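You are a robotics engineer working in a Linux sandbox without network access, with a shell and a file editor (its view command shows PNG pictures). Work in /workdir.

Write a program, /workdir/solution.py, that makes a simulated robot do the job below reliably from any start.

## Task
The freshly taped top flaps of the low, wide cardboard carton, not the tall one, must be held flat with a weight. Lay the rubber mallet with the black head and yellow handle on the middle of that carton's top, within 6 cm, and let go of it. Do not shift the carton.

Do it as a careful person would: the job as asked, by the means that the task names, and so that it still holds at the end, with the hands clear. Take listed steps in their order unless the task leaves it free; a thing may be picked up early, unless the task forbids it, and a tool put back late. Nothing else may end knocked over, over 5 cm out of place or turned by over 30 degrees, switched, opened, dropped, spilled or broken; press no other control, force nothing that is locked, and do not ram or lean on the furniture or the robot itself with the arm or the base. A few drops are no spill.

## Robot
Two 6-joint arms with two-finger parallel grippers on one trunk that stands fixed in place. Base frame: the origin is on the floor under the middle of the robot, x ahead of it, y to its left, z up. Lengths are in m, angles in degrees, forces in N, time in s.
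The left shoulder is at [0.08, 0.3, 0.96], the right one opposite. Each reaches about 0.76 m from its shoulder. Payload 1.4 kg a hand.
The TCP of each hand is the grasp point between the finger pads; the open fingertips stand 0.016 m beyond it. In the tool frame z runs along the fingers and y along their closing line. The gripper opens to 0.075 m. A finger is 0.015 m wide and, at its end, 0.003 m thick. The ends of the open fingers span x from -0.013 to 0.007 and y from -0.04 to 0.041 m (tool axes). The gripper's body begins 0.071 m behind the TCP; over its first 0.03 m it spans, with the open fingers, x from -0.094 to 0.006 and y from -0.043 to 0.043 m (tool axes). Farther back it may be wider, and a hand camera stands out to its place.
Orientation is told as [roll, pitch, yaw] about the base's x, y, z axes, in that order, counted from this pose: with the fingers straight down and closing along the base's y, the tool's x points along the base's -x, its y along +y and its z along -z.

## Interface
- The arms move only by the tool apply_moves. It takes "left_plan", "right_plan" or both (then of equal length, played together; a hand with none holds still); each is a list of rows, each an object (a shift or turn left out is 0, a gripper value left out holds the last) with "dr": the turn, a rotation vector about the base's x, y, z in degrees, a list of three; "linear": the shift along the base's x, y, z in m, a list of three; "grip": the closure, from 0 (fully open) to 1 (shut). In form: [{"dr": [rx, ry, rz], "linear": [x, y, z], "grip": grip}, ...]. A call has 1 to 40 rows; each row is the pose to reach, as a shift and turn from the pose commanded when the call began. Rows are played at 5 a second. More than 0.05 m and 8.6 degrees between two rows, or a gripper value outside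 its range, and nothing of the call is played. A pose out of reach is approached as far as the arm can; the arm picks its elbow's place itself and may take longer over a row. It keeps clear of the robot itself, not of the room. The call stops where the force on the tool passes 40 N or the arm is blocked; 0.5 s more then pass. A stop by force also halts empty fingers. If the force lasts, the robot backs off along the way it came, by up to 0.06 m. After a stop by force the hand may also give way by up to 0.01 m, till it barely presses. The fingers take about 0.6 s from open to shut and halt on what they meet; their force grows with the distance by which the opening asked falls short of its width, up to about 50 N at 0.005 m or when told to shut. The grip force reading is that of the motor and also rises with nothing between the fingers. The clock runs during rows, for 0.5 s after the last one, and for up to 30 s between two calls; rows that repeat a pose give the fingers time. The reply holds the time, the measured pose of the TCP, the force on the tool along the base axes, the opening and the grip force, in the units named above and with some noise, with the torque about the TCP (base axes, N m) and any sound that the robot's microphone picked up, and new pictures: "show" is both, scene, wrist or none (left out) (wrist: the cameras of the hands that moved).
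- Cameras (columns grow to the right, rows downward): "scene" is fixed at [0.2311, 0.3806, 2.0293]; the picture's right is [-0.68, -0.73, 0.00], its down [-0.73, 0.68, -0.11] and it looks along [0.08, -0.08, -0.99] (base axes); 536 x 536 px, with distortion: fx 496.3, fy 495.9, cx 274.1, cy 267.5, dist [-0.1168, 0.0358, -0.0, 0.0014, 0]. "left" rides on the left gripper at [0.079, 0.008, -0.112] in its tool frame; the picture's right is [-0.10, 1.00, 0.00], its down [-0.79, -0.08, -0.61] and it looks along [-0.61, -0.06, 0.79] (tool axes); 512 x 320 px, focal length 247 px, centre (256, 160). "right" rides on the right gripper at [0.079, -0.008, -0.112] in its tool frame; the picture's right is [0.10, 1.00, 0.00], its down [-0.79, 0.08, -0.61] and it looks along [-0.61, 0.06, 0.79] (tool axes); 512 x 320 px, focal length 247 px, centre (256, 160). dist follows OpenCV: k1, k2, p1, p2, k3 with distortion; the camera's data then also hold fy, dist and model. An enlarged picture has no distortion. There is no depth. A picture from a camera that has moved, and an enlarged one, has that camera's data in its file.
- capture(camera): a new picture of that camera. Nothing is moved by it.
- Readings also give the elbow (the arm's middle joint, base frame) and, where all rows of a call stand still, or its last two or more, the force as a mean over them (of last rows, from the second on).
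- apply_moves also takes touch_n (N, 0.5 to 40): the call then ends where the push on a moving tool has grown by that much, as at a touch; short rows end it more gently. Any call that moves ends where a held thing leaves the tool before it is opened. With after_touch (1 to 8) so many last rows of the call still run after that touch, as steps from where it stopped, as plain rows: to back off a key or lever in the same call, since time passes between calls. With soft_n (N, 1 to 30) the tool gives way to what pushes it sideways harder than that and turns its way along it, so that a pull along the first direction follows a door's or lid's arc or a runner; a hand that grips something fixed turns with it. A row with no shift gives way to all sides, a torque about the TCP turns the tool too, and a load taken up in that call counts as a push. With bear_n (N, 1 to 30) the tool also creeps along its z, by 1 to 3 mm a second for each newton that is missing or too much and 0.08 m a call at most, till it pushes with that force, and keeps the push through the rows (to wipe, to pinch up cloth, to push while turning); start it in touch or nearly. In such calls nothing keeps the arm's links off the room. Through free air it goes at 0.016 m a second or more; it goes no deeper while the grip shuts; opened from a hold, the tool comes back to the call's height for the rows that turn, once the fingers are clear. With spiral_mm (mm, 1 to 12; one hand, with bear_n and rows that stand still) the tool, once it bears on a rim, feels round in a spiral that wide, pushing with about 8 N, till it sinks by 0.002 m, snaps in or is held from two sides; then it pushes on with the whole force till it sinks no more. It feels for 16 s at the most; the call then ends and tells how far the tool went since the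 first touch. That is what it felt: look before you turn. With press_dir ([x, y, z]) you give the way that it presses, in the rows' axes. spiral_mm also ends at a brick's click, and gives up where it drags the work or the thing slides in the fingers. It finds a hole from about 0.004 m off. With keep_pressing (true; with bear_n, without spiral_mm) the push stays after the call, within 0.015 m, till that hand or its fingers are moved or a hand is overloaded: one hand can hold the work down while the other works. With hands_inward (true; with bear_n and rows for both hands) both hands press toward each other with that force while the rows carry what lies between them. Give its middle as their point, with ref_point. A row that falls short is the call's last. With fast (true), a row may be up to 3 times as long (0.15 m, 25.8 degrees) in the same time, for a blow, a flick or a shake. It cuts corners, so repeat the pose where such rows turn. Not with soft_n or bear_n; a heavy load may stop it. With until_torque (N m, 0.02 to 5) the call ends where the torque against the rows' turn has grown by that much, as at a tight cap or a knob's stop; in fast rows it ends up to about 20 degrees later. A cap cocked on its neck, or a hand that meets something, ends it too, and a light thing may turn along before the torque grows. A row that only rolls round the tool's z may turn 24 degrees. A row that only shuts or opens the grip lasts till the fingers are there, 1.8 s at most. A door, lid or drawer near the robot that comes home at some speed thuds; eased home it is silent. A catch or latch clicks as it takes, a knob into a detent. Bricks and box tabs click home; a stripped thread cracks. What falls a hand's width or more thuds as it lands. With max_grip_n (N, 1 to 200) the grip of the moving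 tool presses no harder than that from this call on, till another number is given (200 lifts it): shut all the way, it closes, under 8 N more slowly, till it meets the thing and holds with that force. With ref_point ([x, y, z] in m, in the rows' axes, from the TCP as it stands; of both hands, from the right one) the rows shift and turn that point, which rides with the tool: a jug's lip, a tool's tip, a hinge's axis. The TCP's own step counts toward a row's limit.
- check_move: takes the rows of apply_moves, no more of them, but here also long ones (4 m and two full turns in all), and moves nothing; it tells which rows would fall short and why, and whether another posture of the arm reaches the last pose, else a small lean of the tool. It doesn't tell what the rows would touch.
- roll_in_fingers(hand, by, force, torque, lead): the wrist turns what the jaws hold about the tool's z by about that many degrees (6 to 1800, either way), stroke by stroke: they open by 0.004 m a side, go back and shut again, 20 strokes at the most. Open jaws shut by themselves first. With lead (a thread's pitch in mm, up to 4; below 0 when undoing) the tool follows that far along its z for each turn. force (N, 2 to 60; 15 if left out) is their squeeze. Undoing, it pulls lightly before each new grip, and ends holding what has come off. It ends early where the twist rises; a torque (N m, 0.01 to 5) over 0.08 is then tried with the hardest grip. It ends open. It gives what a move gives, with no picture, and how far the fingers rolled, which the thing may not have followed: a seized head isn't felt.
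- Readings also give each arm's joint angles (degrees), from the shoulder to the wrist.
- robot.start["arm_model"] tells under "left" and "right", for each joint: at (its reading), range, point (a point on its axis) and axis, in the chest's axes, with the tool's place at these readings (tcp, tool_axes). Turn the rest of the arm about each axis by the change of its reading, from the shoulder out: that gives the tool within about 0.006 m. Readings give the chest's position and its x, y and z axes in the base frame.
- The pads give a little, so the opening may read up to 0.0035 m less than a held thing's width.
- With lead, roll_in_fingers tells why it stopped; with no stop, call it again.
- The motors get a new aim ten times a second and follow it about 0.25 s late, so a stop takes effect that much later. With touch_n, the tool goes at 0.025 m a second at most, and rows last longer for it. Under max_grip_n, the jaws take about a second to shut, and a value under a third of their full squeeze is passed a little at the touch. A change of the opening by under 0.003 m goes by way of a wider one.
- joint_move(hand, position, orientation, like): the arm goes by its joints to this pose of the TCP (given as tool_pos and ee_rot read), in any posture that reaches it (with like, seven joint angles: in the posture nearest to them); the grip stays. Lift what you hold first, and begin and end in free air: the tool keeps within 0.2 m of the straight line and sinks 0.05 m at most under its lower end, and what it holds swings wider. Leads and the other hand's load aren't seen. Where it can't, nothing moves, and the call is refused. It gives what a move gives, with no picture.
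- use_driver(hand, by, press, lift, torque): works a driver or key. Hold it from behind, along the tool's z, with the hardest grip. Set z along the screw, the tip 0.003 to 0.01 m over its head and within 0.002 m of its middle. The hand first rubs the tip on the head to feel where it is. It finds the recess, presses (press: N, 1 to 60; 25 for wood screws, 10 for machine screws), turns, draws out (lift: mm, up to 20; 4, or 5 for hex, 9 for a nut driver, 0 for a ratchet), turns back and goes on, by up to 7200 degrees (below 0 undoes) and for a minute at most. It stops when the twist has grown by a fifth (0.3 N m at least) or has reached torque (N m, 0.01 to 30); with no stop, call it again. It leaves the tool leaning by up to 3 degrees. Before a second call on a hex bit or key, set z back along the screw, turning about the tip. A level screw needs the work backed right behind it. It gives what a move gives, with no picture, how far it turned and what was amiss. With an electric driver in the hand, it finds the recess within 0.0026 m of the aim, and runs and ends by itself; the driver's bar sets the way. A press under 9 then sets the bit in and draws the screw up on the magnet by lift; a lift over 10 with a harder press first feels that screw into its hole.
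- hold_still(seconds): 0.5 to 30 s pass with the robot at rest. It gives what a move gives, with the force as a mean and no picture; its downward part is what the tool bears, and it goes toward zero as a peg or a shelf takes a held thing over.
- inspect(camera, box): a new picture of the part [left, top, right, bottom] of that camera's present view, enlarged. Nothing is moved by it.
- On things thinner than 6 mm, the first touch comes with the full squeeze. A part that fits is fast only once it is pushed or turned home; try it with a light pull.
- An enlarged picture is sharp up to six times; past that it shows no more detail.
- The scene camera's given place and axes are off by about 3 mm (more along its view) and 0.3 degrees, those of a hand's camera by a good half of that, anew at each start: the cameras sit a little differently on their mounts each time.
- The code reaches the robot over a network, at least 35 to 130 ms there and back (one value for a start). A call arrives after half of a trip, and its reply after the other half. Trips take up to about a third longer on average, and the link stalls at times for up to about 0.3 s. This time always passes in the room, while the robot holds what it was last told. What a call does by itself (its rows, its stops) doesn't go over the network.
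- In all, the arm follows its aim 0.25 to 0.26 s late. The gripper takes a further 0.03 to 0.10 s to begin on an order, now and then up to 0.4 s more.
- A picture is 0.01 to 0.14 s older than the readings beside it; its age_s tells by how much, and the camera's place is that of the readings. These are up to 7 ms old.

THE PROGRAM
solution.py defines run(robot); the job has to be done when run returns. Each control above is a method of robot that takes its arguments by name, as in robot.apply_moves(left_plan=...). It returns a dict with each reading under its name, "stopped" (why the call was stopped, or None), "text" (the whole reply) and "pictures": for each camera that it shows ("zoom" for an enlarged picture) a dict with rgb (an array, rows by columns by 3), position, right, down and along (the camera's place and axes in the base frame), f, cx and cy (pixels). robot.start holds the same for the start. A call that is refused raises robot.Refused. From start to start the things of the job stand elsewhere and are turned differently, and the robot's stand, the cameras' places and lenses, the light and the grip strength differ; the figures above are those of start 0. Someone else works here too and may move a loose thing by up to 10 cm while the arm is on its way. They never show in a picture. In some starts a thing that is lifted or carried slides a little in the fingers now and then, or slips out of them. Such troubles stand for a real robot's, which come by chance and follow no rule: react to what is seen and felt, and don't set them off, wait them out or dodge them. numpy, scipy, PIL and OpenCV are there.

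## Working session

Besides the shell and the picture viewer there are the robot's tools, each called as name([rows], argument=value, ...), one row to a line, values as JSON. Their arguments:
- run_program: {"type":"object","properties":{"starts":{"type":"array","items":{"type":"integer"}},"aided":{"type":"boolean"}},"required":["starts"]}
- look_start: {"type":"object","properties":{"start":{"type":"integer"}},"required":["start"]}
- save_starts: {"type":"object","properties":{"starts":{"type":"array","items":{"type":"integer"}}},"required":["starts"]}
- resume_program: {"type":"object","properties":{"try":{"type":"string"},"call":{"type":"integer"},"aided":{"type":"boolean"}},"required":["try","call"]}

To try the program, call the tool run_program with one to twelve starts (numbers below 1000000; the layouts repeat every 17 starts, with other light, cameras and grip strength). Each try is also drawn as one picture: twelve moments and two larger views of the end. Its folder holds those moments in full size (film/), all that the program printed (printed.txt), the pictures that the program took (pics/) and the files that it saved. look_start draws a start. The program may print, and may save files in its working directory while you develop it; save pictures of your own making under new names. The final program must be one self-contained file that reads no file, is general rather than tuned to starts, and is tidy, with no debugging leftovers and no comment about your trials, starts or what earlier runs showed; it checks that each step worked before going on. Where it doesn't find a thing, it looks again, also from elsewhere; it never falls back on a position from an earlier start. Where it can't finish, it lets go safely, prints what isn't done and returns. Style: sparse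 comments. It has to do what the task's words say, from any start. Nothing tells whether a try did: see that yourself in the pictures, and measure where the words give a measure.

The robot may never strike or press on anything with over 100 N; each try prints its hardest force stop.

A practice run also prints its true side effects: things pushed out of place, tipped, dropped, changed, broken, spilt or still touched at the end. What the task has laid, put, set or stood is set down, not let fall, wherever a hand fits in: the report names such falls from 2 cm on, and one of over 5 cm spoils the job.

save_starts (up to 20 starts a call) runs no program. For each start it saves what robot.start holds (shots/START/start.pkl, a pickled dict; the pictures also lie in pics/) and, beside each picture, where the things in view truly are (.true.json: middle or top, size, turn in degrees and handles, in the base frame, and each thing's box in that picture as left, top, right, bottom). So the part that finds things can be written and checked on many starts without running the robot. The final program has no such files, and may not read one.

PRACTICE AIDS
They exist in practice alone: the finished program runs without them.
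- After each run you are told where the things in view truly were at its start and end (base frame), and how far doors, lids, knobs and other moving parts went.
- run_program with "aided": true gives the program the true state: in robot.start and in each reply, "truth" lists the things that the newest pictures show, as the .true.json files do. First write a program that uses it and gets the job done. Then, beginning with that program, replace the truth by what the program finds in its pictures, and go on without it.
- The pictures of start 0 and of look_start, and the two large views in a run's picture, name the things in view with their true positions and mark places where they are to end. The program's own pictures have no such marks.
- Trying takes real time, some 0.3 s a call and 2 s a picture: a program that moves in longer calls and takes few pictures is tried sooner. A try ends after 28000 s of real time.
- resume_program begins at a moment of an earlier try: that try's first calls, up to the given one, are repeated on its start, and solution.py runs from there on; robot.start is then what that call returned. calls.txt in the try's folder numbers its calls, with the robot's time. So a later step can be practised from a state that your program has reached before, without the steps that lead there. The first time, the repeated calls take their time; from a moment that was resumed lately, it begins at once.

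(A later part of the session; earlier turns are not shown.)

```bash
cd /workdir; ls; ls runs; wc -l src/*.py; cat src/a_head.py src/c_robot.py src/d_plan.py
```

```text
__pycache__
dev
m0.png
m1.png
m2.png
pics
runs
shots
solution.py
src
start0
v.png
002_start3
003_start12
004_start0
007_start3
007_start4
008_start3
009_start3
009_start4
009_start7
010_start1
010_start11
010_start15
010_start16
010_start3
010_start7
   77 src/a_head.py
  322 src/b_vision.py
   95 src/c_robot.py
  211 src/d_plan.py
  325 src/e_job.py
 1030 total
"""Lay the rubber mallet on the middle of the low carton's top.

Poses are 4 x 4 matrices in the base frame. The mallet's frame lies on the surface that it
rests on, under its middle, with x toward the head. The carton's frame is its top's middle.
"""
from types import SimpleNamespace

import cv2
import numpy as np
from scipy import ndimage, optimize
from scipy.spatial.transform import Rotation

CARTON = np.array([0.38, 0.30, 0.137])
HEAD = np.array([0.131, 0.0, 0.029])
HEAD_RADIUS, HEAD_HALF = 0.029, 0.0505
SHAFT_RADIUS, GRIP_RADIUS = 0.0115, 0.016
SHAFT_FROM, SHAFT_TO, TAIL = -0.059, 0.102, -0.16
BALANCE = 0.08
SLOPE = 0.061
TABLE = 0.59
CLUTTER = 0.07
CELL = 0.005
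UP = np.array([0.0, 0.0, 1.0])


# ---------------------------------------------------------------- geometry

def unit(v):
    return v / np.maximum(np.linalg.norm(v, axis=-1, keepdims=True), 1e-9)


def frame(place=(0.0, 0.0, 0.0), turn=(0.0, 0.0, 0.0)):
    place, turn = np.broadcast_arrays(np.asarray(place, float), np.asarray(turn, float))
    pose = np.zeros(place.shape[:-1] + (4, 4))
    spin = Rotation.from_rotvec(turn.reshape(-1, 3).copy()).as_matrix()
    pose[..., :3, :3] = spin.reshape(place.shape[:-1] + (3, 3))
    pose[..., :3, 3], pose[..., 3, 3] = place, 1.0
    return pose


def carry(pose, points):
    return points @ np.swapaxes(pose[..., :3, :3], -1, -2) + pose[..., None, :3, 3]


def spot(pose, point):
    return pose[..., :3, :3] @ np.asarray(point, float) + pose[..., :3, 3]


def moved(pose, shift=(0.0, 0.0, 0.0), turn=(0.0, 0.0, 0.0), pivot=None):
    pivot = pose[..., :3, 3] if pivot is None else pivot
    return frame(pivot + np.asarray(shift), turn) @ frame(-pivot) @ pose


def difference(start, end):
    spin = end[..., :3, :3] @ np.swapaxes(start[..., :3, :3], -1, -2)
    return end[..., :3, 3] - start[..., :3, 3], Rotation.from_matrix(spin).as_rotvec()


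def heading(pose):
    return np.arctan2(pose[..., 1, 0], pose[..., 0, 0])


def on_handle(s):
    s = np.asarray(s, float)
    return np.stack([s, 0 * s, HEAD[2] + SLOPE * (s - HEAD[0])], -1)


def box_gap(pose, points, half):
    out = np.abs((points - pose[:3, 3]) @ pose[:3, :3]) - half
    x, y, z = out[..., 0], out[..., 1], out[..., 2]
    outside = np.sqrt(np.maximum(x, 0) ** 2 + np.maximum(y, 0) ** 2 + np.maximum(z, 0) ** 2)
    return outside + np.minimum(np.maximum(np.maximum(x, y), z), 0)


def grid(*axes):
    return np.stack(np.meshgrid(*axes, indexing="ij"), -1).reshape(-1, len(axes))

# ---------------------------------------------------------------- the robot's shape

# Joints: azimuth, upper arm's rise, elbow's bend, wrist's pitch, swing and roll.
LOW = np.radians([-100, -20, 15, -60, -78, -114])
HIGH = np.radians([100, 150, 150, 99, 78, 114])
EASE = np.radians([15, 10, 15, 10, 25, 12])


class Arm:
    """The kinematics of one arm."""

    def __init__(self, start, side):
        model, chest = start["arm_model"][side], np.array(start["chest position"])
        points, axes = np.array(model["point"]) + chest, np.array(model["axis"])
        self.side, self.outward = side, np.sign(points[0, 1])
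        self.base = np.append(points[0, :2], points[1, 2])
        self.offset, self.upper, self.lower = (
            np.linalg.norm(v) for v in (points[1] - self.base, points[3] - points[1], points[4] - points[3]))
        self.wrist = abs((points[5] - points[4]) @ np.cross(axes[4], axes[5]))
        hub = points[5] - axes[5] * ((points[5] - points[4]) @ axes[5])
        self.tool = np.array(model["tool_axes"]) @ (np.array(model["tcp"]) + chest - hub)

    def joints(self, pose):
        hub = spot(pose, -self.tool) - self.base
        azimuth = np.arctan2(hub[..., 1], hub[..., 0])
        plane = np.swapaxes(frame(turn=azimuth[..., None] * UP)[..., :3, :3], -1, -2) @ pose[..., :3, :3]
        x, z = plane[..., 0], plane[..., 2]
        swing, slope = np.arcsin(np.clip(z[..., 1], -1, 1)), np.arctan2(z[..., 2], z[..., 0])
        out = np.hypot(hub[..., 0], hub[..., 1]) - self.offset - self.wrist * np.cos(slope)
        high = hub[..., 2] - self.wrist * np.sin(slope)
        a, b = self.upper, self.lower
        bend = np.arccos(np.clip((out ** 2 + high ** 2 - a * a - b * b) / (2 * a * b), -1, 1))
        rise = np.arctan2(high, out) + np.arctan2(b * np.sin(bend), a + b * np.cos(bend))
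        level = np.stack([np.sin(slope), 0 * slope, -np.cos(slope)], -1)
        roll = np.arctan2((x * np.cross(z, level)).sum(-1), (x * level).sum(-1))
        return np.stack([azimuth, rise, bend, rise - bend - slope, swing, roll], -1)

    def forward(self, joints):
        """The tool's pose, and balls (centre, radius) that fill the arm's links."""
        azimuth, rise, bend, pitch, swing, roll = np.moveaxis(joints, -1, 0)[..., None]
        out = np.concatenate([np.cos(azimuth), np.sin(azimuth), 0 * azimuth], -1)

        def along(angle):
            return out * np.cos(angle) + UP * np.sin(angle)

        slope = rise - bend - pitch
        shoulder = self.base + self.offset * out
        elbow = shoulder + self.upper * along(rise)
        wrist = elbow + self.lower * along(rise - bend)
        hub = wrist + self.wrist * along(slope)
        z = along(slope) * np.cos(swing) + np.cross(UP, out) * np.sin(swing)
        level = along(slope - np.pi / 2)
        x = level * np.cos(roll) + np.cross(z, level) * np.sin(roll)
        pose = frame(hub)
        pose[..., :3, :3] = np.stack([x, np.cross(z, x), z], -1)
        pose[..., :3, 3] = spot(pose, self.tool)
        chain = [shoulder + t * (elbow - shoulder) for t in (0.35, 0.55, 0.8)]
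        chain += [elbow + t * (wrist - elbow) for t in (0, 0.25, 0.5, 0.75, 1)]
        chain += [hub, hub - 0.06 * level]
        return pose, np.concatenate([np.stack(chain, -2), np.full(hub.shape[:-1] + (10, 1), 0.042)], -1)


def strain(joints):
    """Nothing in the middle of the joints' ranges, one at a limit, infinite beyond it."""
    near = np.maximum(1 - np.minimum(joints - LOW, HIGH - joints) / EASE, 0)
    return np.where((near > 1).any(-1), np.inf, (near ** 2).sum(-1))


def finger_balls(opening, across=3):
    stations = [(0.0145, -0.007, 0.0015), (0.001, -0.018, 0.0045), (-0.019, -0.037, 0.0085),
                (-0.036, -0.06, 0.0125), (-0.058, -0.089, 0.017)]
    return np.array([(x, side * (opening / 2 + r), z, r) for side in (1, -1) for z, edge, r in stations
                     for x in np.linspace(edge + r, 0.007 - r, across)])


def palm_balls():
    body = [(x, y, -0.088, 0.018) for x in (-0.078, -0.044, -0.01) for y in (-0.028, 0.028)]
    return np.array(body + [(-0.044, 0, -0.125, 0.032), (0.02, 0, -0.122, 0.008),
                            (0.052, 0, -0.122, 0.008), (0.088, 0, -0.122, 0.018)])


def hand_balls(opening):
    return np.vstack([finger_balls(opening, 2), palm_balls()])


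def mallet_balls():
    head = [(*(HEAD + [0, y, 0]), HEAD_RADIUS) for y in (-0.03, 0, 0.03)]
    return np.array(head + [(*on_handle(s), 0.014) for s in np.linspace(TAIL + 0.012, 0.08, 8)])


def placed(pose, balls):
    centres = carry(pose, balls[..., :3])
    return np.concatenate([centres, np.broadcast_to(balls[..., 3:], centres.shape[:-1] + (1,))], -1)


# ---------------------------------------------------------------- planning

STANDOFF, LIFT, NARROW, DETOUR = 0.08, 0.055, 0.031, 2.5


class Room:
    """What stands round the robot."""

    def __init__(self, carton, table, mallet, parked):
        self.carton, self.table, self.mallet, self.parked = carton, table, mallet, parked
        self.floor = carton[2, 3] - CARTON[2]

    def on_carton(self, mallet):
        return mallet[..., 2, 3] > self.floor + CARTON[2] / 2

    def carton_gap(self, points):
        return box_gap(moved(self.carton, -UP * CARTON[2]), points, CARTON * [0.5, 0.5, 1])

    def clutter_gap(self, points):
        return np.hypot(look_up(self.table.apart, points), np.maximum(points[..., 2] - self.floor - CLUTTER, 0))

    def robot_gap(self, points, arm):
        gap = np.minimum(box_gap(frame([0.055, 0, 0.865]), points, [0.125, 0.42, 0.03]),
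                         np.hypot(points[..., 0], points[..., 1]) - 0.06)
        for other, joints in self.parked.items():
            if other is not arm:
                plane = frame(other.base, UP * joints[0]) @ frame([0.1, 0, 0.15])
                gap = np.minimum(gap, box_gap(plane, points, [0.25, 0.08, 0.2]))
        return gap

    def void(self, points):
        """How far these points lie beside both the table and the carton."""
        return np.minimum(box_gap(self.table.pose, points, [TABLE / 2, TABLE / 2, 9]),
                          box_gap(self.carton, points, [*CARTON[:2] / 2, 9]))


def make_grasp(lean, tilt, flip):
    """A grasp of the shaft in the mallet's frame: leant round the shaft and tilted along it."""
    axis, side = unit(np.array([1.0, 0.0, SLOPE])), np.array([0.0, 1.0, 0.0])
    inward = side * np.sin(lean) - np.cross(axis, side) * np.cos(lean)
    z, y = inward * np.cos(tilt) + axis * np.sin(tilt), flip * np.cross(inward, axis)
    pose = frame()
    pose[:3, :3] = np.stack([np.cross(y, z), y, z], 1)
    opening = np.interp(abs(lean), [0.1, 0.45, 0.8], [0.066, 0.048, 0.04])
    past = (carry(pose, finger_balls(opening)[:, :3]) @ inward).max() + 0.0015

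    def depth(width, centre):
        tips = placed(pose @ frame(), finger_balls(width))
        sink = (tips[:, 2] - tips[:, 3]).min() - pose[2, 3]
        return min(past + (centre[2] + sink - 0.001) / -inward[2], 0.024)

    for step in np.arange(0, 0.035, 0.003):
        centre = on_handle(BALANCE - step)
        first, last = depth(opening, centre), depth(NARROW, centre)
        pose[:3, 3] = centre + inward * (last - past)
        fingers = placed(pose, np.vstack([finger_balls(opening, 6), finger_balls(NARROW, 6)]))
        palm = placed(pose, palm_balls())
        play = (head_gap(fingers[:, :3]) - fingers[:, 3]).min()
        room = (np.min([palm[:, 2], head_gap(palm[:, :3]), handle_gap(palm[:, :3])], 0) - palm[:, 3]).min()
        if play > 0.008 and room > 0.011 and first > 0.004:
            cost = (step / 0.025) ** 2 + 2 * lean ** 2 + 0.5 * ramp(-room, -0.03, -0.011)
            return SimpleNamespace(pose=pose, opening=opening, lean=lean, cost=cost, inward=inward,
                                   early=frame(inward * (first - last)) @ pose, name=(round(np.degrees(lean)), round(np.degrees(tilt)), flip, round(step, 3), round(first, 3), round(last, 3)))
    return None


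def all_grasps():
    found = [make_grasp(sign * lean, tilt, flip) for flip in (1, -1) for sign in (1, -1)
             for lean in np.radians([0, 12, 24, 34, 44, 54]) if lean or sign > 0
             for tilt in np.radians([-45, -37, -28, -15, 0, 15, 28, 37, 45])]
    return [grasp for grasp in found if grasp]


def lookout(tool):
    """Where the hand waits, back from this pose and above all that lies there."""
    rise = np.maximum(CLUTTER + STANDOFF * tool[..., 2, 2], 0)
    return frame(rise[..., None] * UP) @ tool @ frame(-UP * STANDOFF)


def visit_cost(room, arm, grasp, mallets):
    """How awkward it is to take up or lay down the mallet at each of these poses."""
    tool = mallets @ grasp.pose
    joints = arm.joints(np.stack([tool, lookout(tool), frame(UP * LIFT) @ tool]))
    cost = strain(joints).max(0) + 9 * ramp(np.ptp(joints, axis=0).max(-1), 0.9, 1.1)
    able = np.isfinite(cost)
    if able.any():
        tool, links = arm.forward(joints[:2, able])
        hand = placed(tool, hand_balls(grasp.opening))
        balls = np.concatenate([hand, links], -2)
        may_touch = 0.04 * (np.arange(balls.shape[-2]) < len(finger_balls(0, 2)))
        gap = room.carton_gap(balls[..., :3]) + room.on_carton(mallets[able])[:, None] * may_touch
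        gap = (np.minimum(gap, room.clutter_gap(balls[..., :3])) - balls[..., 3]).min((0, 2))
        gap = np.minimum(gap, (room.robot_gap(hand[..., :3], arm) - hand[..., 3]).min((0, 2)) - 0.01)
        cost[able] += np.where(gap > 0.006, 3 * ramp(-gap, -0.035, -0.006) ** 2, np.inf)
    return cost


def edge_margin(surface, half, mallets, feet):
    return -box_gap(surface, carry(mallets, np.array(feet)), [*half, 9]).max(-1)


def carton_spots(room, arm, grasp):
    """Poses for laying the mallet on the carton, and their costs.

    Both its middle and its point of balance should be near the carton's middle. Where the
    reach is short, the head comes down a little rolled, on one rim.
    """
    middle = room.carton[:3, 3]
    turns, along, nearer = grid(np.radians(np.arange(0, 360, 4)), [0, 0.015, 0.03], [0, 0.012, 0.024, 0.034]).T
    toward = unit((arm.base - middle) * [1, 1, 0])
    spots = frame(middle + nearer[:, None] * toward, turns[:, None] * UP) @ frame(along[:, None] * [-1, 0, 0])
    centre, balance = (np.linalg.norm(spot(spots, [s, 0, 0]) - middle, axis=-1) for s in (0, BALANCE))
    costs = (np.maximum(centre - 0.025, 0) / 0.008) ** 2 + 2 * ramp(balance, 0.05, 0.08)
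    rim = np.array([HEAD[0], -0.046 * np.sign(grasp.lean), 0])
    found = []
    for roll in [r for r in np.radians([0, 10, 20]) if r == 0 or 0.7 < abs(grasp.lean) + r < 1.13]:
        edge = edge_margin(room.carton, CARTON[:2] / 2, spots, [HEAD, rim if roll else HEAD])
        rolled = moved(frame(), turn=unit(rim - [TAIL, 0, 0]) * roll * np.sign(grasp.lean), pivot=rim)
        keep = (edge > 0.022) & (centre < 0.04)
        found.append((spots[keep] @ rolled, (costs + 2 * ramp(-edge, -0.045, -0.022) + 8 * roll)[keep]))
    spots, costs = (np.concatenate(x) for x in zip(*found))
    return spots, costs + visit_cost(room, arm, grasp, spots)


def table_spots(room):
    steps = np.arange(-0.24, 0.241, 0.03)
    places = carry(room.table.pose, grid(steps, steps, [room.floor - room.table.pose[2, 3]]))
    spots = frame(places[:, None], np.radians(np.arange(0, 360, 12))[:, None] * UP).reshape(-1, 4, 4)
    balls = placed(spots, mallet_balls())
    gap = (np.minimum(room.carton_gap(balls[..., :3]), room.clutter_gap(balls[..., :3])) - balls[..., 3]).min(1)
    edge = edge_margin(room.table.pose, [TABLE / 2] * 2, spots,
                       [[HEAD[0], 0.02, 0], [HEAD[0], -0.02, 0], [-0.09, 0, 0]])
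    keep = (gap > 0.025) & (edge > 0.035)
    return spots[keep], ramp(-gap[keep], -0.05, -0.025) + ramp(-edge[keep], -0.07, -0.035)


def choose(room, arms, grasps, shunned):
    """The next transfer: to the carton, or first to a spot from which a better grasp is had."""
    pairs = [(arm, grasp) for arm in arms for grasp in grasps]
    own = np.array([grasp.cost + shunned.get((arm, id(grasp)), 0) for arm, grasp in pairs])
    take = np.array([visit_cost(room, *pair, room.mallet[None])[0] for pair in pairs])
    finals = [carton_spots(room, *pair) for pair in pairs]
    lay = np.array([costs.min() for _, costs in finals])
    best = (own + take + lay).argmin()
    cost, goal = (own + take + lay)[best], finals[best][0][finals[best][1].argmin()]
    if cost > (own + take).min() + (own + lay).min() + DETOUR:
        spots, cramped = table_spots(room)

        def via(costs):
            order = np.argsort(costs)[:50]
            return order, np.array([costs[k] + visit_cost(room, *pairs[k], spots) for k in order])

        (order, first), (_, second) = via(own + take), via(own + lay)
        total = first + second.min(0) + cramped + DETOUR
        if total.min(initial=np.inf) < cost:
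            k, j = np.unravel_index(total.argmin(), total.shape)
            best, cost, goal = order[k], total[k, j], spots[j]
    if not np.isfinite(cost):
        return None
    return SimpleNamespace(arm=pairs[best][0], grasp=pairs[best][1], goal=goal, cost=cost)


def route(room, arm, start, end, opening, load=None):
    """Joint angles along a way that keeps clear, and its least gap. Load: the mallet in the tool's frame."""
    own, margin = hand_balls(opening), 0.055 if load is None else 0.065
    if load is not None:
        own = np.vstack([own, placed(load, mallet_balls())])

    def gaps(tool, links):
        balls = np.concatenate([placed(tool, own), links], -2)
        points = balls[..., :3]
        gap = np.min([points[..., 2] - room.floor, room.carton_gap(points), room.clutter_gap(points)], 0)
        gap[..., :len(own)] = np.minimum(gap[..., :len(own)], room.robot_gap(points[..., :len(own), :], arm))
        if load is None and room.mallet is not None:
            local = carry(np.linalg.inv(room.mallet), points)
            gap = np.min([gap, head_gap(local), handle_gap(local)], 0)
        return gap - balls[..., 3]

    def trouble(joints):
        tool, links = arm.forward(joints)
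        cost = 6 * (np.maximum(margin - gaps(tool, links), 0) ** 2).sum(-1)
        cost += 5e-4 * strain(np.clip(joints, LOW + 1e-4, HIGH - 1e-4))
        if load is not None:
            mallet = tool @ load
            weight = spot(mallet, on_handle(BALANCE))
            cost += 0.01 * (1 - mallet[..., 2, 2]) + 0.004 * (weight[..., 2] - room.floor)
            cost += 0.5 * np.maximum(room.void(weight) + 0.06, 0) ** 2
        return cost

    def total(flat):
        inner = flat.reshape(-1, 6)
        strides = np.diff(np.vstack([start, inner, end]), axis=0)
        pull = strides * np.array([0.5, 0.5, 0.35, 0.25, 0.2, 0.15]) ** 2
        costs = trouble(inner + np.vstack([np.zeros(6), 2e-3 * np.eye(6), -2e-3 * np.eye(6)])[:, None])
        slope = (costs[1:7] - costs[7:]).T / 4e-3 - 2 * np.diff(pull, axis=0)
        return 100 * ((pull * strides).sum() + costs[0].sum()), 100 * slope.ravel()

    t = np.linspace(0, 1, 18)[1:-1, None]
    bounds = list(zip(np.tile(LOW + 0.02, len(t)), np.tile(HIGH - 0.02, len(t))))
    ends = gaps(*arm.forward(np.array([start, end]))).min()
    for arch in (0.3, 0.7):
        guess = start + t * (end - start) + np.sin(np.pi * t) ** 0.5 * arch * np.array([0, 1, 0.3, 0.5, 0, 0])
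        inner = optimize.minimize(total, np.clip(guess, LOW + 0.02, HIGH - 0.02).ravel(), jac=True,
                                  method="L-BFGS-B", bounds=bounds, options={"maxiter": 60}).x
        way = np.vstack([start, inner.reshape(-1, 6), end])
        way = np.vstack([np.linspace(a, b, 6, endpoint=False) for a, b in zip(way, way[1:])] + [end])
        if gaps(*arm.forward(way)).min() > min(0.015, ends - 0.004):
            return way
    return None
```

```bash
cd /workdir; cat src/e_job.py; cat dev/debug.py; cat dev/build.sh
```

```text
# ---------------------------------------------------------------- the job

PARK = np.radians([0, 115, 105, 60, 0, 0])
BENCH_HEIGHT = 0.8


class Setback(Exception):
    """A step did not work; the job goes on from a new look."""


class Stuck(Exception):
    """The job cannot be finished."""


def finger_mask(view, tool, opening):
    fingers = []
    for balls in np.split(finger_balls(opening, 2), 2):
        corners = balls[:, None, :3] + balls[:, None, 3:] * grid([-1, 1], [-1, 1], [0])
        fingers.append(carry(tool, corners.reshape(-1, 3)))
    return view.paint(fingers, 4)


def track_mallet(view, prior, tool, opening, span):
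    """The mallet as a hand's camera sees it, sought within span of where it is expected."""
    hidden = finger_mask(view, tool, opening)
    steps = np.linspace(-span, span, 9)
    offsets = grid(steps, steps, steps[2:7:2] * 0.7, [0.0], [0.0], [-0.08, 0.0, 0.08])
    offsets = offsets[np.argsort(np.abs(offsets).sum(1))]
    axes, pivot = prior[:3, :3].T, tool[:3, 3]
    trials = moved(prior, offsets[:, :3] @ axes, offsets[:, 3:] @ axes, pivot)
    shaft, head = mallet_likeness(view, trials, hidden)
    rim, _, normals = outline(view, prior, mallet_parts()[0], 40)
    inner, outer = (view.project(carry(trials, rim) + k * normals @ view.axes[:2]) for k in (-0.005, 0.005))
    contrast = ramp(view.read(view.light, outer) - view.read(view.light, inner), 0.1, 0.6)
    contrast = (contrast * view.holds(inner) * view.holds(outer) * (view.read(hidden, inner) < 0.5)).mean(1)
    scores = shaft + head + 1.5 * contrast - 4 * np.linalg.norm(offsets[:, :3], axis=1) - abs(offsets[:, 5])
    return fit_mallet(view, trials[scores.argmax()], prior, pivot, [span / 2] * 3 + [0.07] * 3,
                      (16, 10, 6, 4, 3, 2), hidden)


class Job:
    def __init__(self, robot):
        self.robot, self.state = robot, dict(robot.start)
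        self.arms = [Arm(robot.start, side) for side in ("left", "right")]
        self.whites = {name: View(picture).white for name, picture in robot.start["pictures"].items()}
        self.grasps, self.shunned = all_grasps(), {}
        self.room = self.held = self.near = None

    # Readings and moves

    def call(self, control, **arguments):
        try:
            reply = getattr(self.robot, control)(**arguments)
        except self.robot.Refused as refusal:
            raise Setback(f"{control} was refused: {refusal}") from refusal
        self.state.update(reply)
        return reply

    def tool(self, arm):
        pose = frame(self.state[arm.side + "_tool_pos"])
        turn = Rotation.from_euler("xyz", self.state[arm.side + "_ee_rot"], degrees=True)
        pose[:3, :3] = turn.as_matrix() @ np.diag([-1.0, 1.0, -1.0])
        return pose

    def gap(self, arm):
        return self.state[arm.side + "_finger_gap"]

    def view(self, camera):
        return View(self.call("capture", camera=camera)["pictures"][camera], self.whites[camera])

    def play(self, arm, poses, speed, opening=None):
        """Pass through these poses; the rows keep the offset by which the tool trails its command."""
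        poses = np.concatenate([[self.tool(arm)], poses])
        shifts, turns = difference(poses[:-1], poses[1:])
        lengths = np.maximum(np.linalg.norm(shifts, axis=1), 0.27 * np.linalg.norm(turns, axis=1)) + 1e-6
        ends = np.cumsum(lengths)
        count = int(1.25 * ends[-1] / (0.2 * speed)) + 1
        t = np.arange(1, count + 1) / count
        marks = ends[-1] * (t - 0.25 * np.sin(2 * np.pi * t) / (2 * np.pi))
        k = np.minimum(np.searchsorted(ends, marks), len(ends) - 1)
        part = (1 - (ends[k] - marks) / lengths[k])[:, None]
        rows = moved(poses[k], part * shifts[k], part * turns[k])
        origin = poses[0]
        for batch in np.array_split(rows, count // 41 + 1):
            plan = [{"linear": shift.tolist(), "dr": np.degrees(turn).tolist()}
                    for shift, turn in zip(*difference(origin, batch))]
            if opening is not None:
                plan[0]["grip"] = grip_for(opening)
            reply = self.call("apply_moves", **{arm.side + "_plan": plan})
            origin = batch[-1]
            if reply["stopped"]:
                raise Setback(f"the {arm.side} arm was stopped: {reply['stopped']}")
            if self.off(arm, origin) > 0.06:
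                break

    def off(self, arm, pose):
        shift, turn = difference(self.tool(arm), pose)
        return max(np.linalg.norm(shift), 0.15 * np.linalg.norm(turn))

    def settle(self, arm, pose, within=0.002, tries=4, speed=0.05):
        for _ in range(tries):
            if self.off(arm, pose) > within:
                self.play(arm, [pose], speed)

    def set_opening(self, arm, opening):
        self.call("apply_moves", **{arm.side + "_plan": [{"grip": grip_for(opening)}] * 2})

    def travel(self, arm, end, opening, load=None):
        for _ in range(3):
            way = route(self.room, arm, arm.joints(self.tool(arm)), end, opening, load)
            if way is None:
                raise Setback(f"no clear way for the {arm.side} arm")
            poses = arm.forward(way)[0]
            if load is None:
                self.play(arm, poses[1:], 0.15, opening)
            else:
                for leg in np.array_split(poses[1:], 3):
                    self.play(arm, leg, 0.1)
            if self.off(arm, poses[-1]) < 0.04:
                return
        raise Setback(f"the {arm.side} arm did not arrive")

    def creep(self, arm, pose, direction, beyond):
        """Go on along this direction to the pose or a little beyond it; true if the hand is borne up."""
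        wasted = 0.0
        for _ in range(30):
            here = self.tool(arm)[:3, 3]
            left = (pose[:3, 3] - here) @ direction + beyond
            if left < 0.0015:
                return False
            step = min(left, 0.009)
            self.play(arm, [moved(pose, direction * (beyond - left + step))], 0.03)
            gained = (self.tool(arm)[:3, 3] - here) @ direction
            wasted = wasted + step - gained if gained < 0.5 * step else 0.0
            upward = self.state[arm.side + "_contact_force"][2]
            if wasted > 0.06 or (wasted > 0.01 and upward > 6) or upward > 16:
                return True
        return False

    # Looking

    def arm_mask(self, view):
        mask = np.zeros(view.light.shape, np.uint8)
        for arm in self.arms:
            tool, links = arm.forward(arm.joints(self.tool(arm)))
            for *centre, radius in np.vstack([links, placed(tool, hand_balls(self.gap(arm)))]):
                size = view.data["f"] * (radius + 0.02) / np.linalg.norm(centre - view.place)
                cv2.circle(mask, tuple(view.project(np.array(centre)).astype(int).tolist()), int(size), 1, -1)
        return mask

    def read_room(self, view):
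        floor = self.room.floor if self.room else BENCH_HEIGHT
        carton = find_carton(view, floor + CARTON[2])
        if carton is None:
            return None
        carton, floor = carton.pose, carton.pose[2, 3] - CARTON[2]
        hidden = self.arm_mask(view) | view.paint([carry(carton, carton_corners())], 4)
        mallet = find_mallet(view, floor) or find_mallet(view, floor + CARTON[2])
        if mallet:
            height = floor + CARTON[2] * (mallet.pose[2, 3] > floor + CARTON[2] / 2)
            rays = spot(mallet.pose, [BALANCE, 0, 0]) - view.place
            prior = moved(mallet.pose, rays * (height - mallet.pose[2, 3]) / rays[2])
            mallet = fit_mallet(view, prior, prior, prior[:3, 3], [0.05, 0.05] + [1e-3] * 3 + [0.2], (5, 3, 2)).pose
            hidden |= view.paint([carry(mallet, mallet_parts()[0]), carry(mallet, mallet_balls()[3:, :3])], 9)
        table = survey_table(view, floor, hidden)
        return table and Room(carton, table, mallet, self.room.parked if self.room else {})

    def parking(self, arm, view):
        """Folded postures, first those that hide least of the table."""
        postures = PARK + np.radians([-15, 10, 35, 65])[:, None] * [arm.outward, 0, 0, 0, 0, 0]
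        steps = np.linspace(-TABLE / 2, TABLE / 2, 16)
        rays = unit(carry(self.room.table.pose, grid(steps, steps, [0.0])) - view.place)
        tool, links = arm.forward(postures)
        balls = np.concatenate([links, placed(tool, hand_balls(0.075))], 1)
        apart = np.linalg.norm(np.cross(balls[:, :, None, :3] - view.place, rays), axis=-1) - balls[..., 3:]
        hides = (apart.min(1) < 0.02).mean(1)
        near = 0.3 * ramp(-self.room.void(tool[:, :3, 3]), -0.25, 0.0)
        return postures[np.argsort(hides + 0.1 * near + 0.01 * np.arange(4) ** 2 / 4)]

    def park(self, arm, joints):
        self.room.parked[arm] = joints
        if self.off(arm, arm.forward(joints)[0]) > 0.04:
            self.travel(arm, joints, self.gap(arm))

    def look(self):
        for k in range(4):
            for arm in self.arms:
                self.park(arm, self.parkings[arm][k])
            room = self.read_room(self.view("scene"))
            if room:
                self.room = room
                if room.mallet is not None:
                    return
        raise Stuck("the mallet or the low carton was not found")

    def sight(self, arm, prior, span):
        view = self.view(arm.side)
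        fit = track_mallet(view, prior, self.tool(arm), self.gap(arm), span)
        LOG("sight", prior, fit, self.tool(arm))
        return fit.pose if fit.sure else None

    def watch_carton(self):
        """True if the carton now stands elsewhere."""
        carton = find_carton(self.view("scene"), self.room.carton[2, 3], 1e-3)
        if carton is None:
            return False
        shift, turn = difference(self.room.carton, carton.pose)
        if np.linalg.norm(shift) < 0.015 and abs(np.sin(turn[2])) < 0.08:
            return False
        self.room.carton = carton.pose
        return True

    # Steps

    def take(self, arm, grasp):
        """Grip the shaft, guided by the hand's camera, and lift the mallet a little."""
        expected = self.room.mallet
        self.travel(arm, arm.joints(lookout(expected @ grasp.pose)), grasp.opening)
        mallet = self.sight(arm, expected, 0.032)
        if mallet is None:
            raise Setback("the mallet is not where it was")
        apart = np.linalg.norm((spot(mallet, HEAD) - spot(expected, HEAD))[:2])
        if self.watch_carton() or apart > 0.03:
            raise Setback("something has been moved")
        self.near = True
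        for standoff, span in ((0.05, 0.016), (0.022, 0.01)):
            self.settle(arm, mallet @ grasp.early @ frame(-UP * standoff), 0.003, 3)
            mallet = self.sight(arm, mallet, span)
            if mallet is None:
                raise Setback("the mallet was lost from sight")
        aim = mallet @ grasp.early
        self.creep(arm, aim, aim[:3, 2], 0.001)
        seen = self.sight(arm, mallet, 0.008)
        mallet = mallet if seen is None else seen
        shift = difference(self.tool(arm), mallet @ grasp.early)[0] @ aim[:3, :3]
        if abs(shift[1]) > grasp.opening / 2 - SHAFT_RADIUS + 0.003 or shift[2] > 0.012:
            raise Setback("the shaft is not between the fingers")
        if abs(grasp.lean) > 0.3:
            self.set_opening(arm, NARROW)
            self.creep(arm, mallet @ grasp.pose, aim[:3, 2], 0.001)
            self.sight(arm, mallet, 0.008)
        self.set_opening(arm, 0.0)
        self.check_grip(arm)
        self.held = grasp
        self.sight(arm, mallet, 0.008)
        self.settle(arm, moved(self.tool(arm), UP * 0.04), 0.012, 3)
        self.check_grip(arm)
        self.near = False

    def check_grip(self, arm):
        if not 0.017 < self.gap(arm) < 0.036:
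            raise Setback("the fingers do not hold the shaft")

    def feel_hold(self, arm):
        """The grasp as the mallet now lies in the fingers."""
        tool = self.tool(arm)
        mallet = self.sight(arm, tool @ np.linalg.inv(self.held.pose), 0.02)
        if mallet is not None:
            self.held = SimpleNamespace(**{**vars(self.held), "pose": np.linalg.inv(mallet) @ tool})

    def lay(self, arm, grasp, goal):
        """Carry the mallet over its goal, lower it till it rests, and let go."""
        for _ in range(4):
            self.feel_hold(arm)
            if self.room.on_carton(goal):
                spots, costs = carton_spots(self.room, arm, self.held)
                costs = costs + 2 * np.linalg.norm(difference(goal, spots)[1], axis=1)
                goal = spots[costs.argmin()] if np.isfinite(costs.min()) else goal
            above = moved(goal @ self.held.pose, UP * LIFT)
            if self.off(arm, above) < 0.03:
                break
            self.travel(arm, arm.joints(above), 2 * SHAFT_RADIUS, np.linalg.inv(self.held.pose))
            self.check_grip(arm)
            self.watch_carton()
        self.settle(arm, above, 0.004, 3)
        self.check_grip(arm)
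        self.near = True
        if not self.creep(arm, goal @ self.held.pose, -UP, 0.045):
            raise Setback("nothing bore the mallet up")
        self.view("scene")
        if abs(grasp.lean) > 0.3:
            self.set_opening(arm, NARROW)
            self.creep(arm, self.tool(arm), -UP, 0.03)
        self.room.mallet = self.tool(arm) @ np.linalg.inv(self.held.pose)
        self.release(arm, grasp)

    def release(self, arm, grasp):
        self.set_opening(arm, grasp.opening)
        self.view("scene")
        self.held = None
        tool = self.tool(arm)
        outward = -tool[:3, :3] @ (grasp.inward @ grasp.pose[:3, :3])
        for step in (0.02, 0.04):
            self.settle(arm, moved(tool, outward * step), 0.008, 3, 0.04)
        self.sight(arm, self.room.mallet, 0.02)
        self.settle(arm, moved(tool, outward * 0.07), 0.015, 2)
        self.near = False

    def finish(self):
        view = View(self.robot.start["pictures"]["scene"])
        self.room = self.read_room(view)
        self.parkings = {arm: self.parking(arm, view) for arm in self.arms}
        for _ in range(5):
            self.look()
            miss = np.linalg.norm(difference(self.room.mallet, self.room.carton)[0])
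            LOG("room", self.room, miss)
            if miss < 0.048:
                return
            plan = choose(self.room, self.arms, self.grasps, self.shunned)
            LOG("plan", plan)
            try:
                self.take(plan.arm, plan.grasp)
                self.lay(plan.arm, plan.grasp, plan.goal)
            except Setback as setback:
                print("Trying again:", setback)
                if self.near or self.held:
                    self.release(plan.arm, plan.grasp)


def grip_for(opening):
    return float(np.clip(1 - opening / 0.075, 0, 1))


def run(robot):
    Job(robot).finish()


import pickle as _pk, time as _time, traceback as _tb
np.set_printoptions(precision=3, suppress=True, linewidth=220)
_log = []
_f = open('log.txt', 'w', buffering=1)
_print = print
def print(*a):
    _print(*a, file=_f)
    if str(a[0]).startswith(('Trying', 'Not', 'PLAN', 'Done')): _print(*a)
def LOG(kind, *a):
    if kind == "sight":
        prior, fit, tool = a[:3]
        d = np.linalg.inv(prior) @ fit.pose
        sh = (spot(fit.pose, on_handle(0.08)) - spot(prior, on_handle(0.08))) @ prior[:3, :3]
        print("   SIGHT", fit.sure, "ag %.2f" % fit.agree, np.round(fit.like, 2), "shift", (sh * 1000).round(), "turn", np.degrees(difference(np.eye(4), d)[1]).round(1), "spread", (fit.spread * 1000).round())
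        _log.append(dict(prior=prior, fit=fit.pose, tool=tool, view=_last["pic"], gap=_last.get(_last["side"] + "gap", 0.075), side=_last["side"], truth=_last.get("truth"), extra=a[3:]))
        _pk.dump(_log, open("sights.pkl", "wb"))
    elif kind == "room":
        r = a[0]
        print("ROOM carton", r.carton[:3, 3], round(np.degrees(heading(r.carton))), "mallet", r.mallet[:3, 3], round(np.degrees(heading(r.mallet))), "miss %.3f" % a[1])
    elif kind == "plan":
        p = a[0]
        print("PLAN", p and (p.arm.side, [float(x) for x in p.grasp.name], round(float(p.cost), 1), p.goal[:3, 3], round(np.degrees(heading(p.goal)))))
    else:
        print("  ", kind, *a)
_last = {}
class _Spy:
    def __init__(s, robot):
        s.robot, s.start, s.Refused, s.n, s.t = robot, robot.start, robot.Refused, 0, None
    def __getattr__(s, name):
        def f(**k):
            r = getattr(s.robot, name)(**k); s.n += 1
            if name == "apply_moves":
                h = "left" if "left_plan" in k else "right"; p = k[h + "_plan"]; _last[h + "gap"] = r[h + "_finger_gap"]
                odd = [l for l in r["text"].split("\n") if "reach" in l or "sound" in l or "short" in l]
                print("%3d t%.0f %s n%d" % (s.n, r["time"], h[0], len(p)), (np.array(p[-1].get("linear", [0] * 3)) * 1000).round().astype(int), np.round(p[-1].get("dr", [0] * 3)).astype(int), "->", (np.array(r[h + "_tool_pos"]) * 1000).round().astype(int), np.round(r[h + "_ee_rot"]).astype(int), "F", np.round(r[h + "_contact_force"]).astype(int), "gap", r[h + "_finger_gap"], r["stopped"] or "", *odd)
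            elif name == "capture":
                c = k["camera"]; _last.update(pic=r["pictures"][c], side=c, truth=r.get("truth"))
                print("%3d capture" % s.n, c)
            else:
                print("%3d" % s.n, name, k)
            for t in r.get("truth") or []:
                if "mallet" in t["name"] or t["name"] == "carton":
                    line = "       T %s %s yaw %s tilt %s z %s" % (t["name"][:3], t["centre"], t["yaw"], t["tilt"], t["foot_top_z"])
                    if _last.get(t["name"]) != line: print(line)
                    _last[t["name"]] = line
            return r
        return f
_run = run
def run(robot):
    _run(_Spy(robot))
cd /workdir; cat src/*.py > solution.py; [ "$1" = final ] || cat dev/debug.py >> solution.py; python3 -m py_compile solution.py && wc -l solution.py
```

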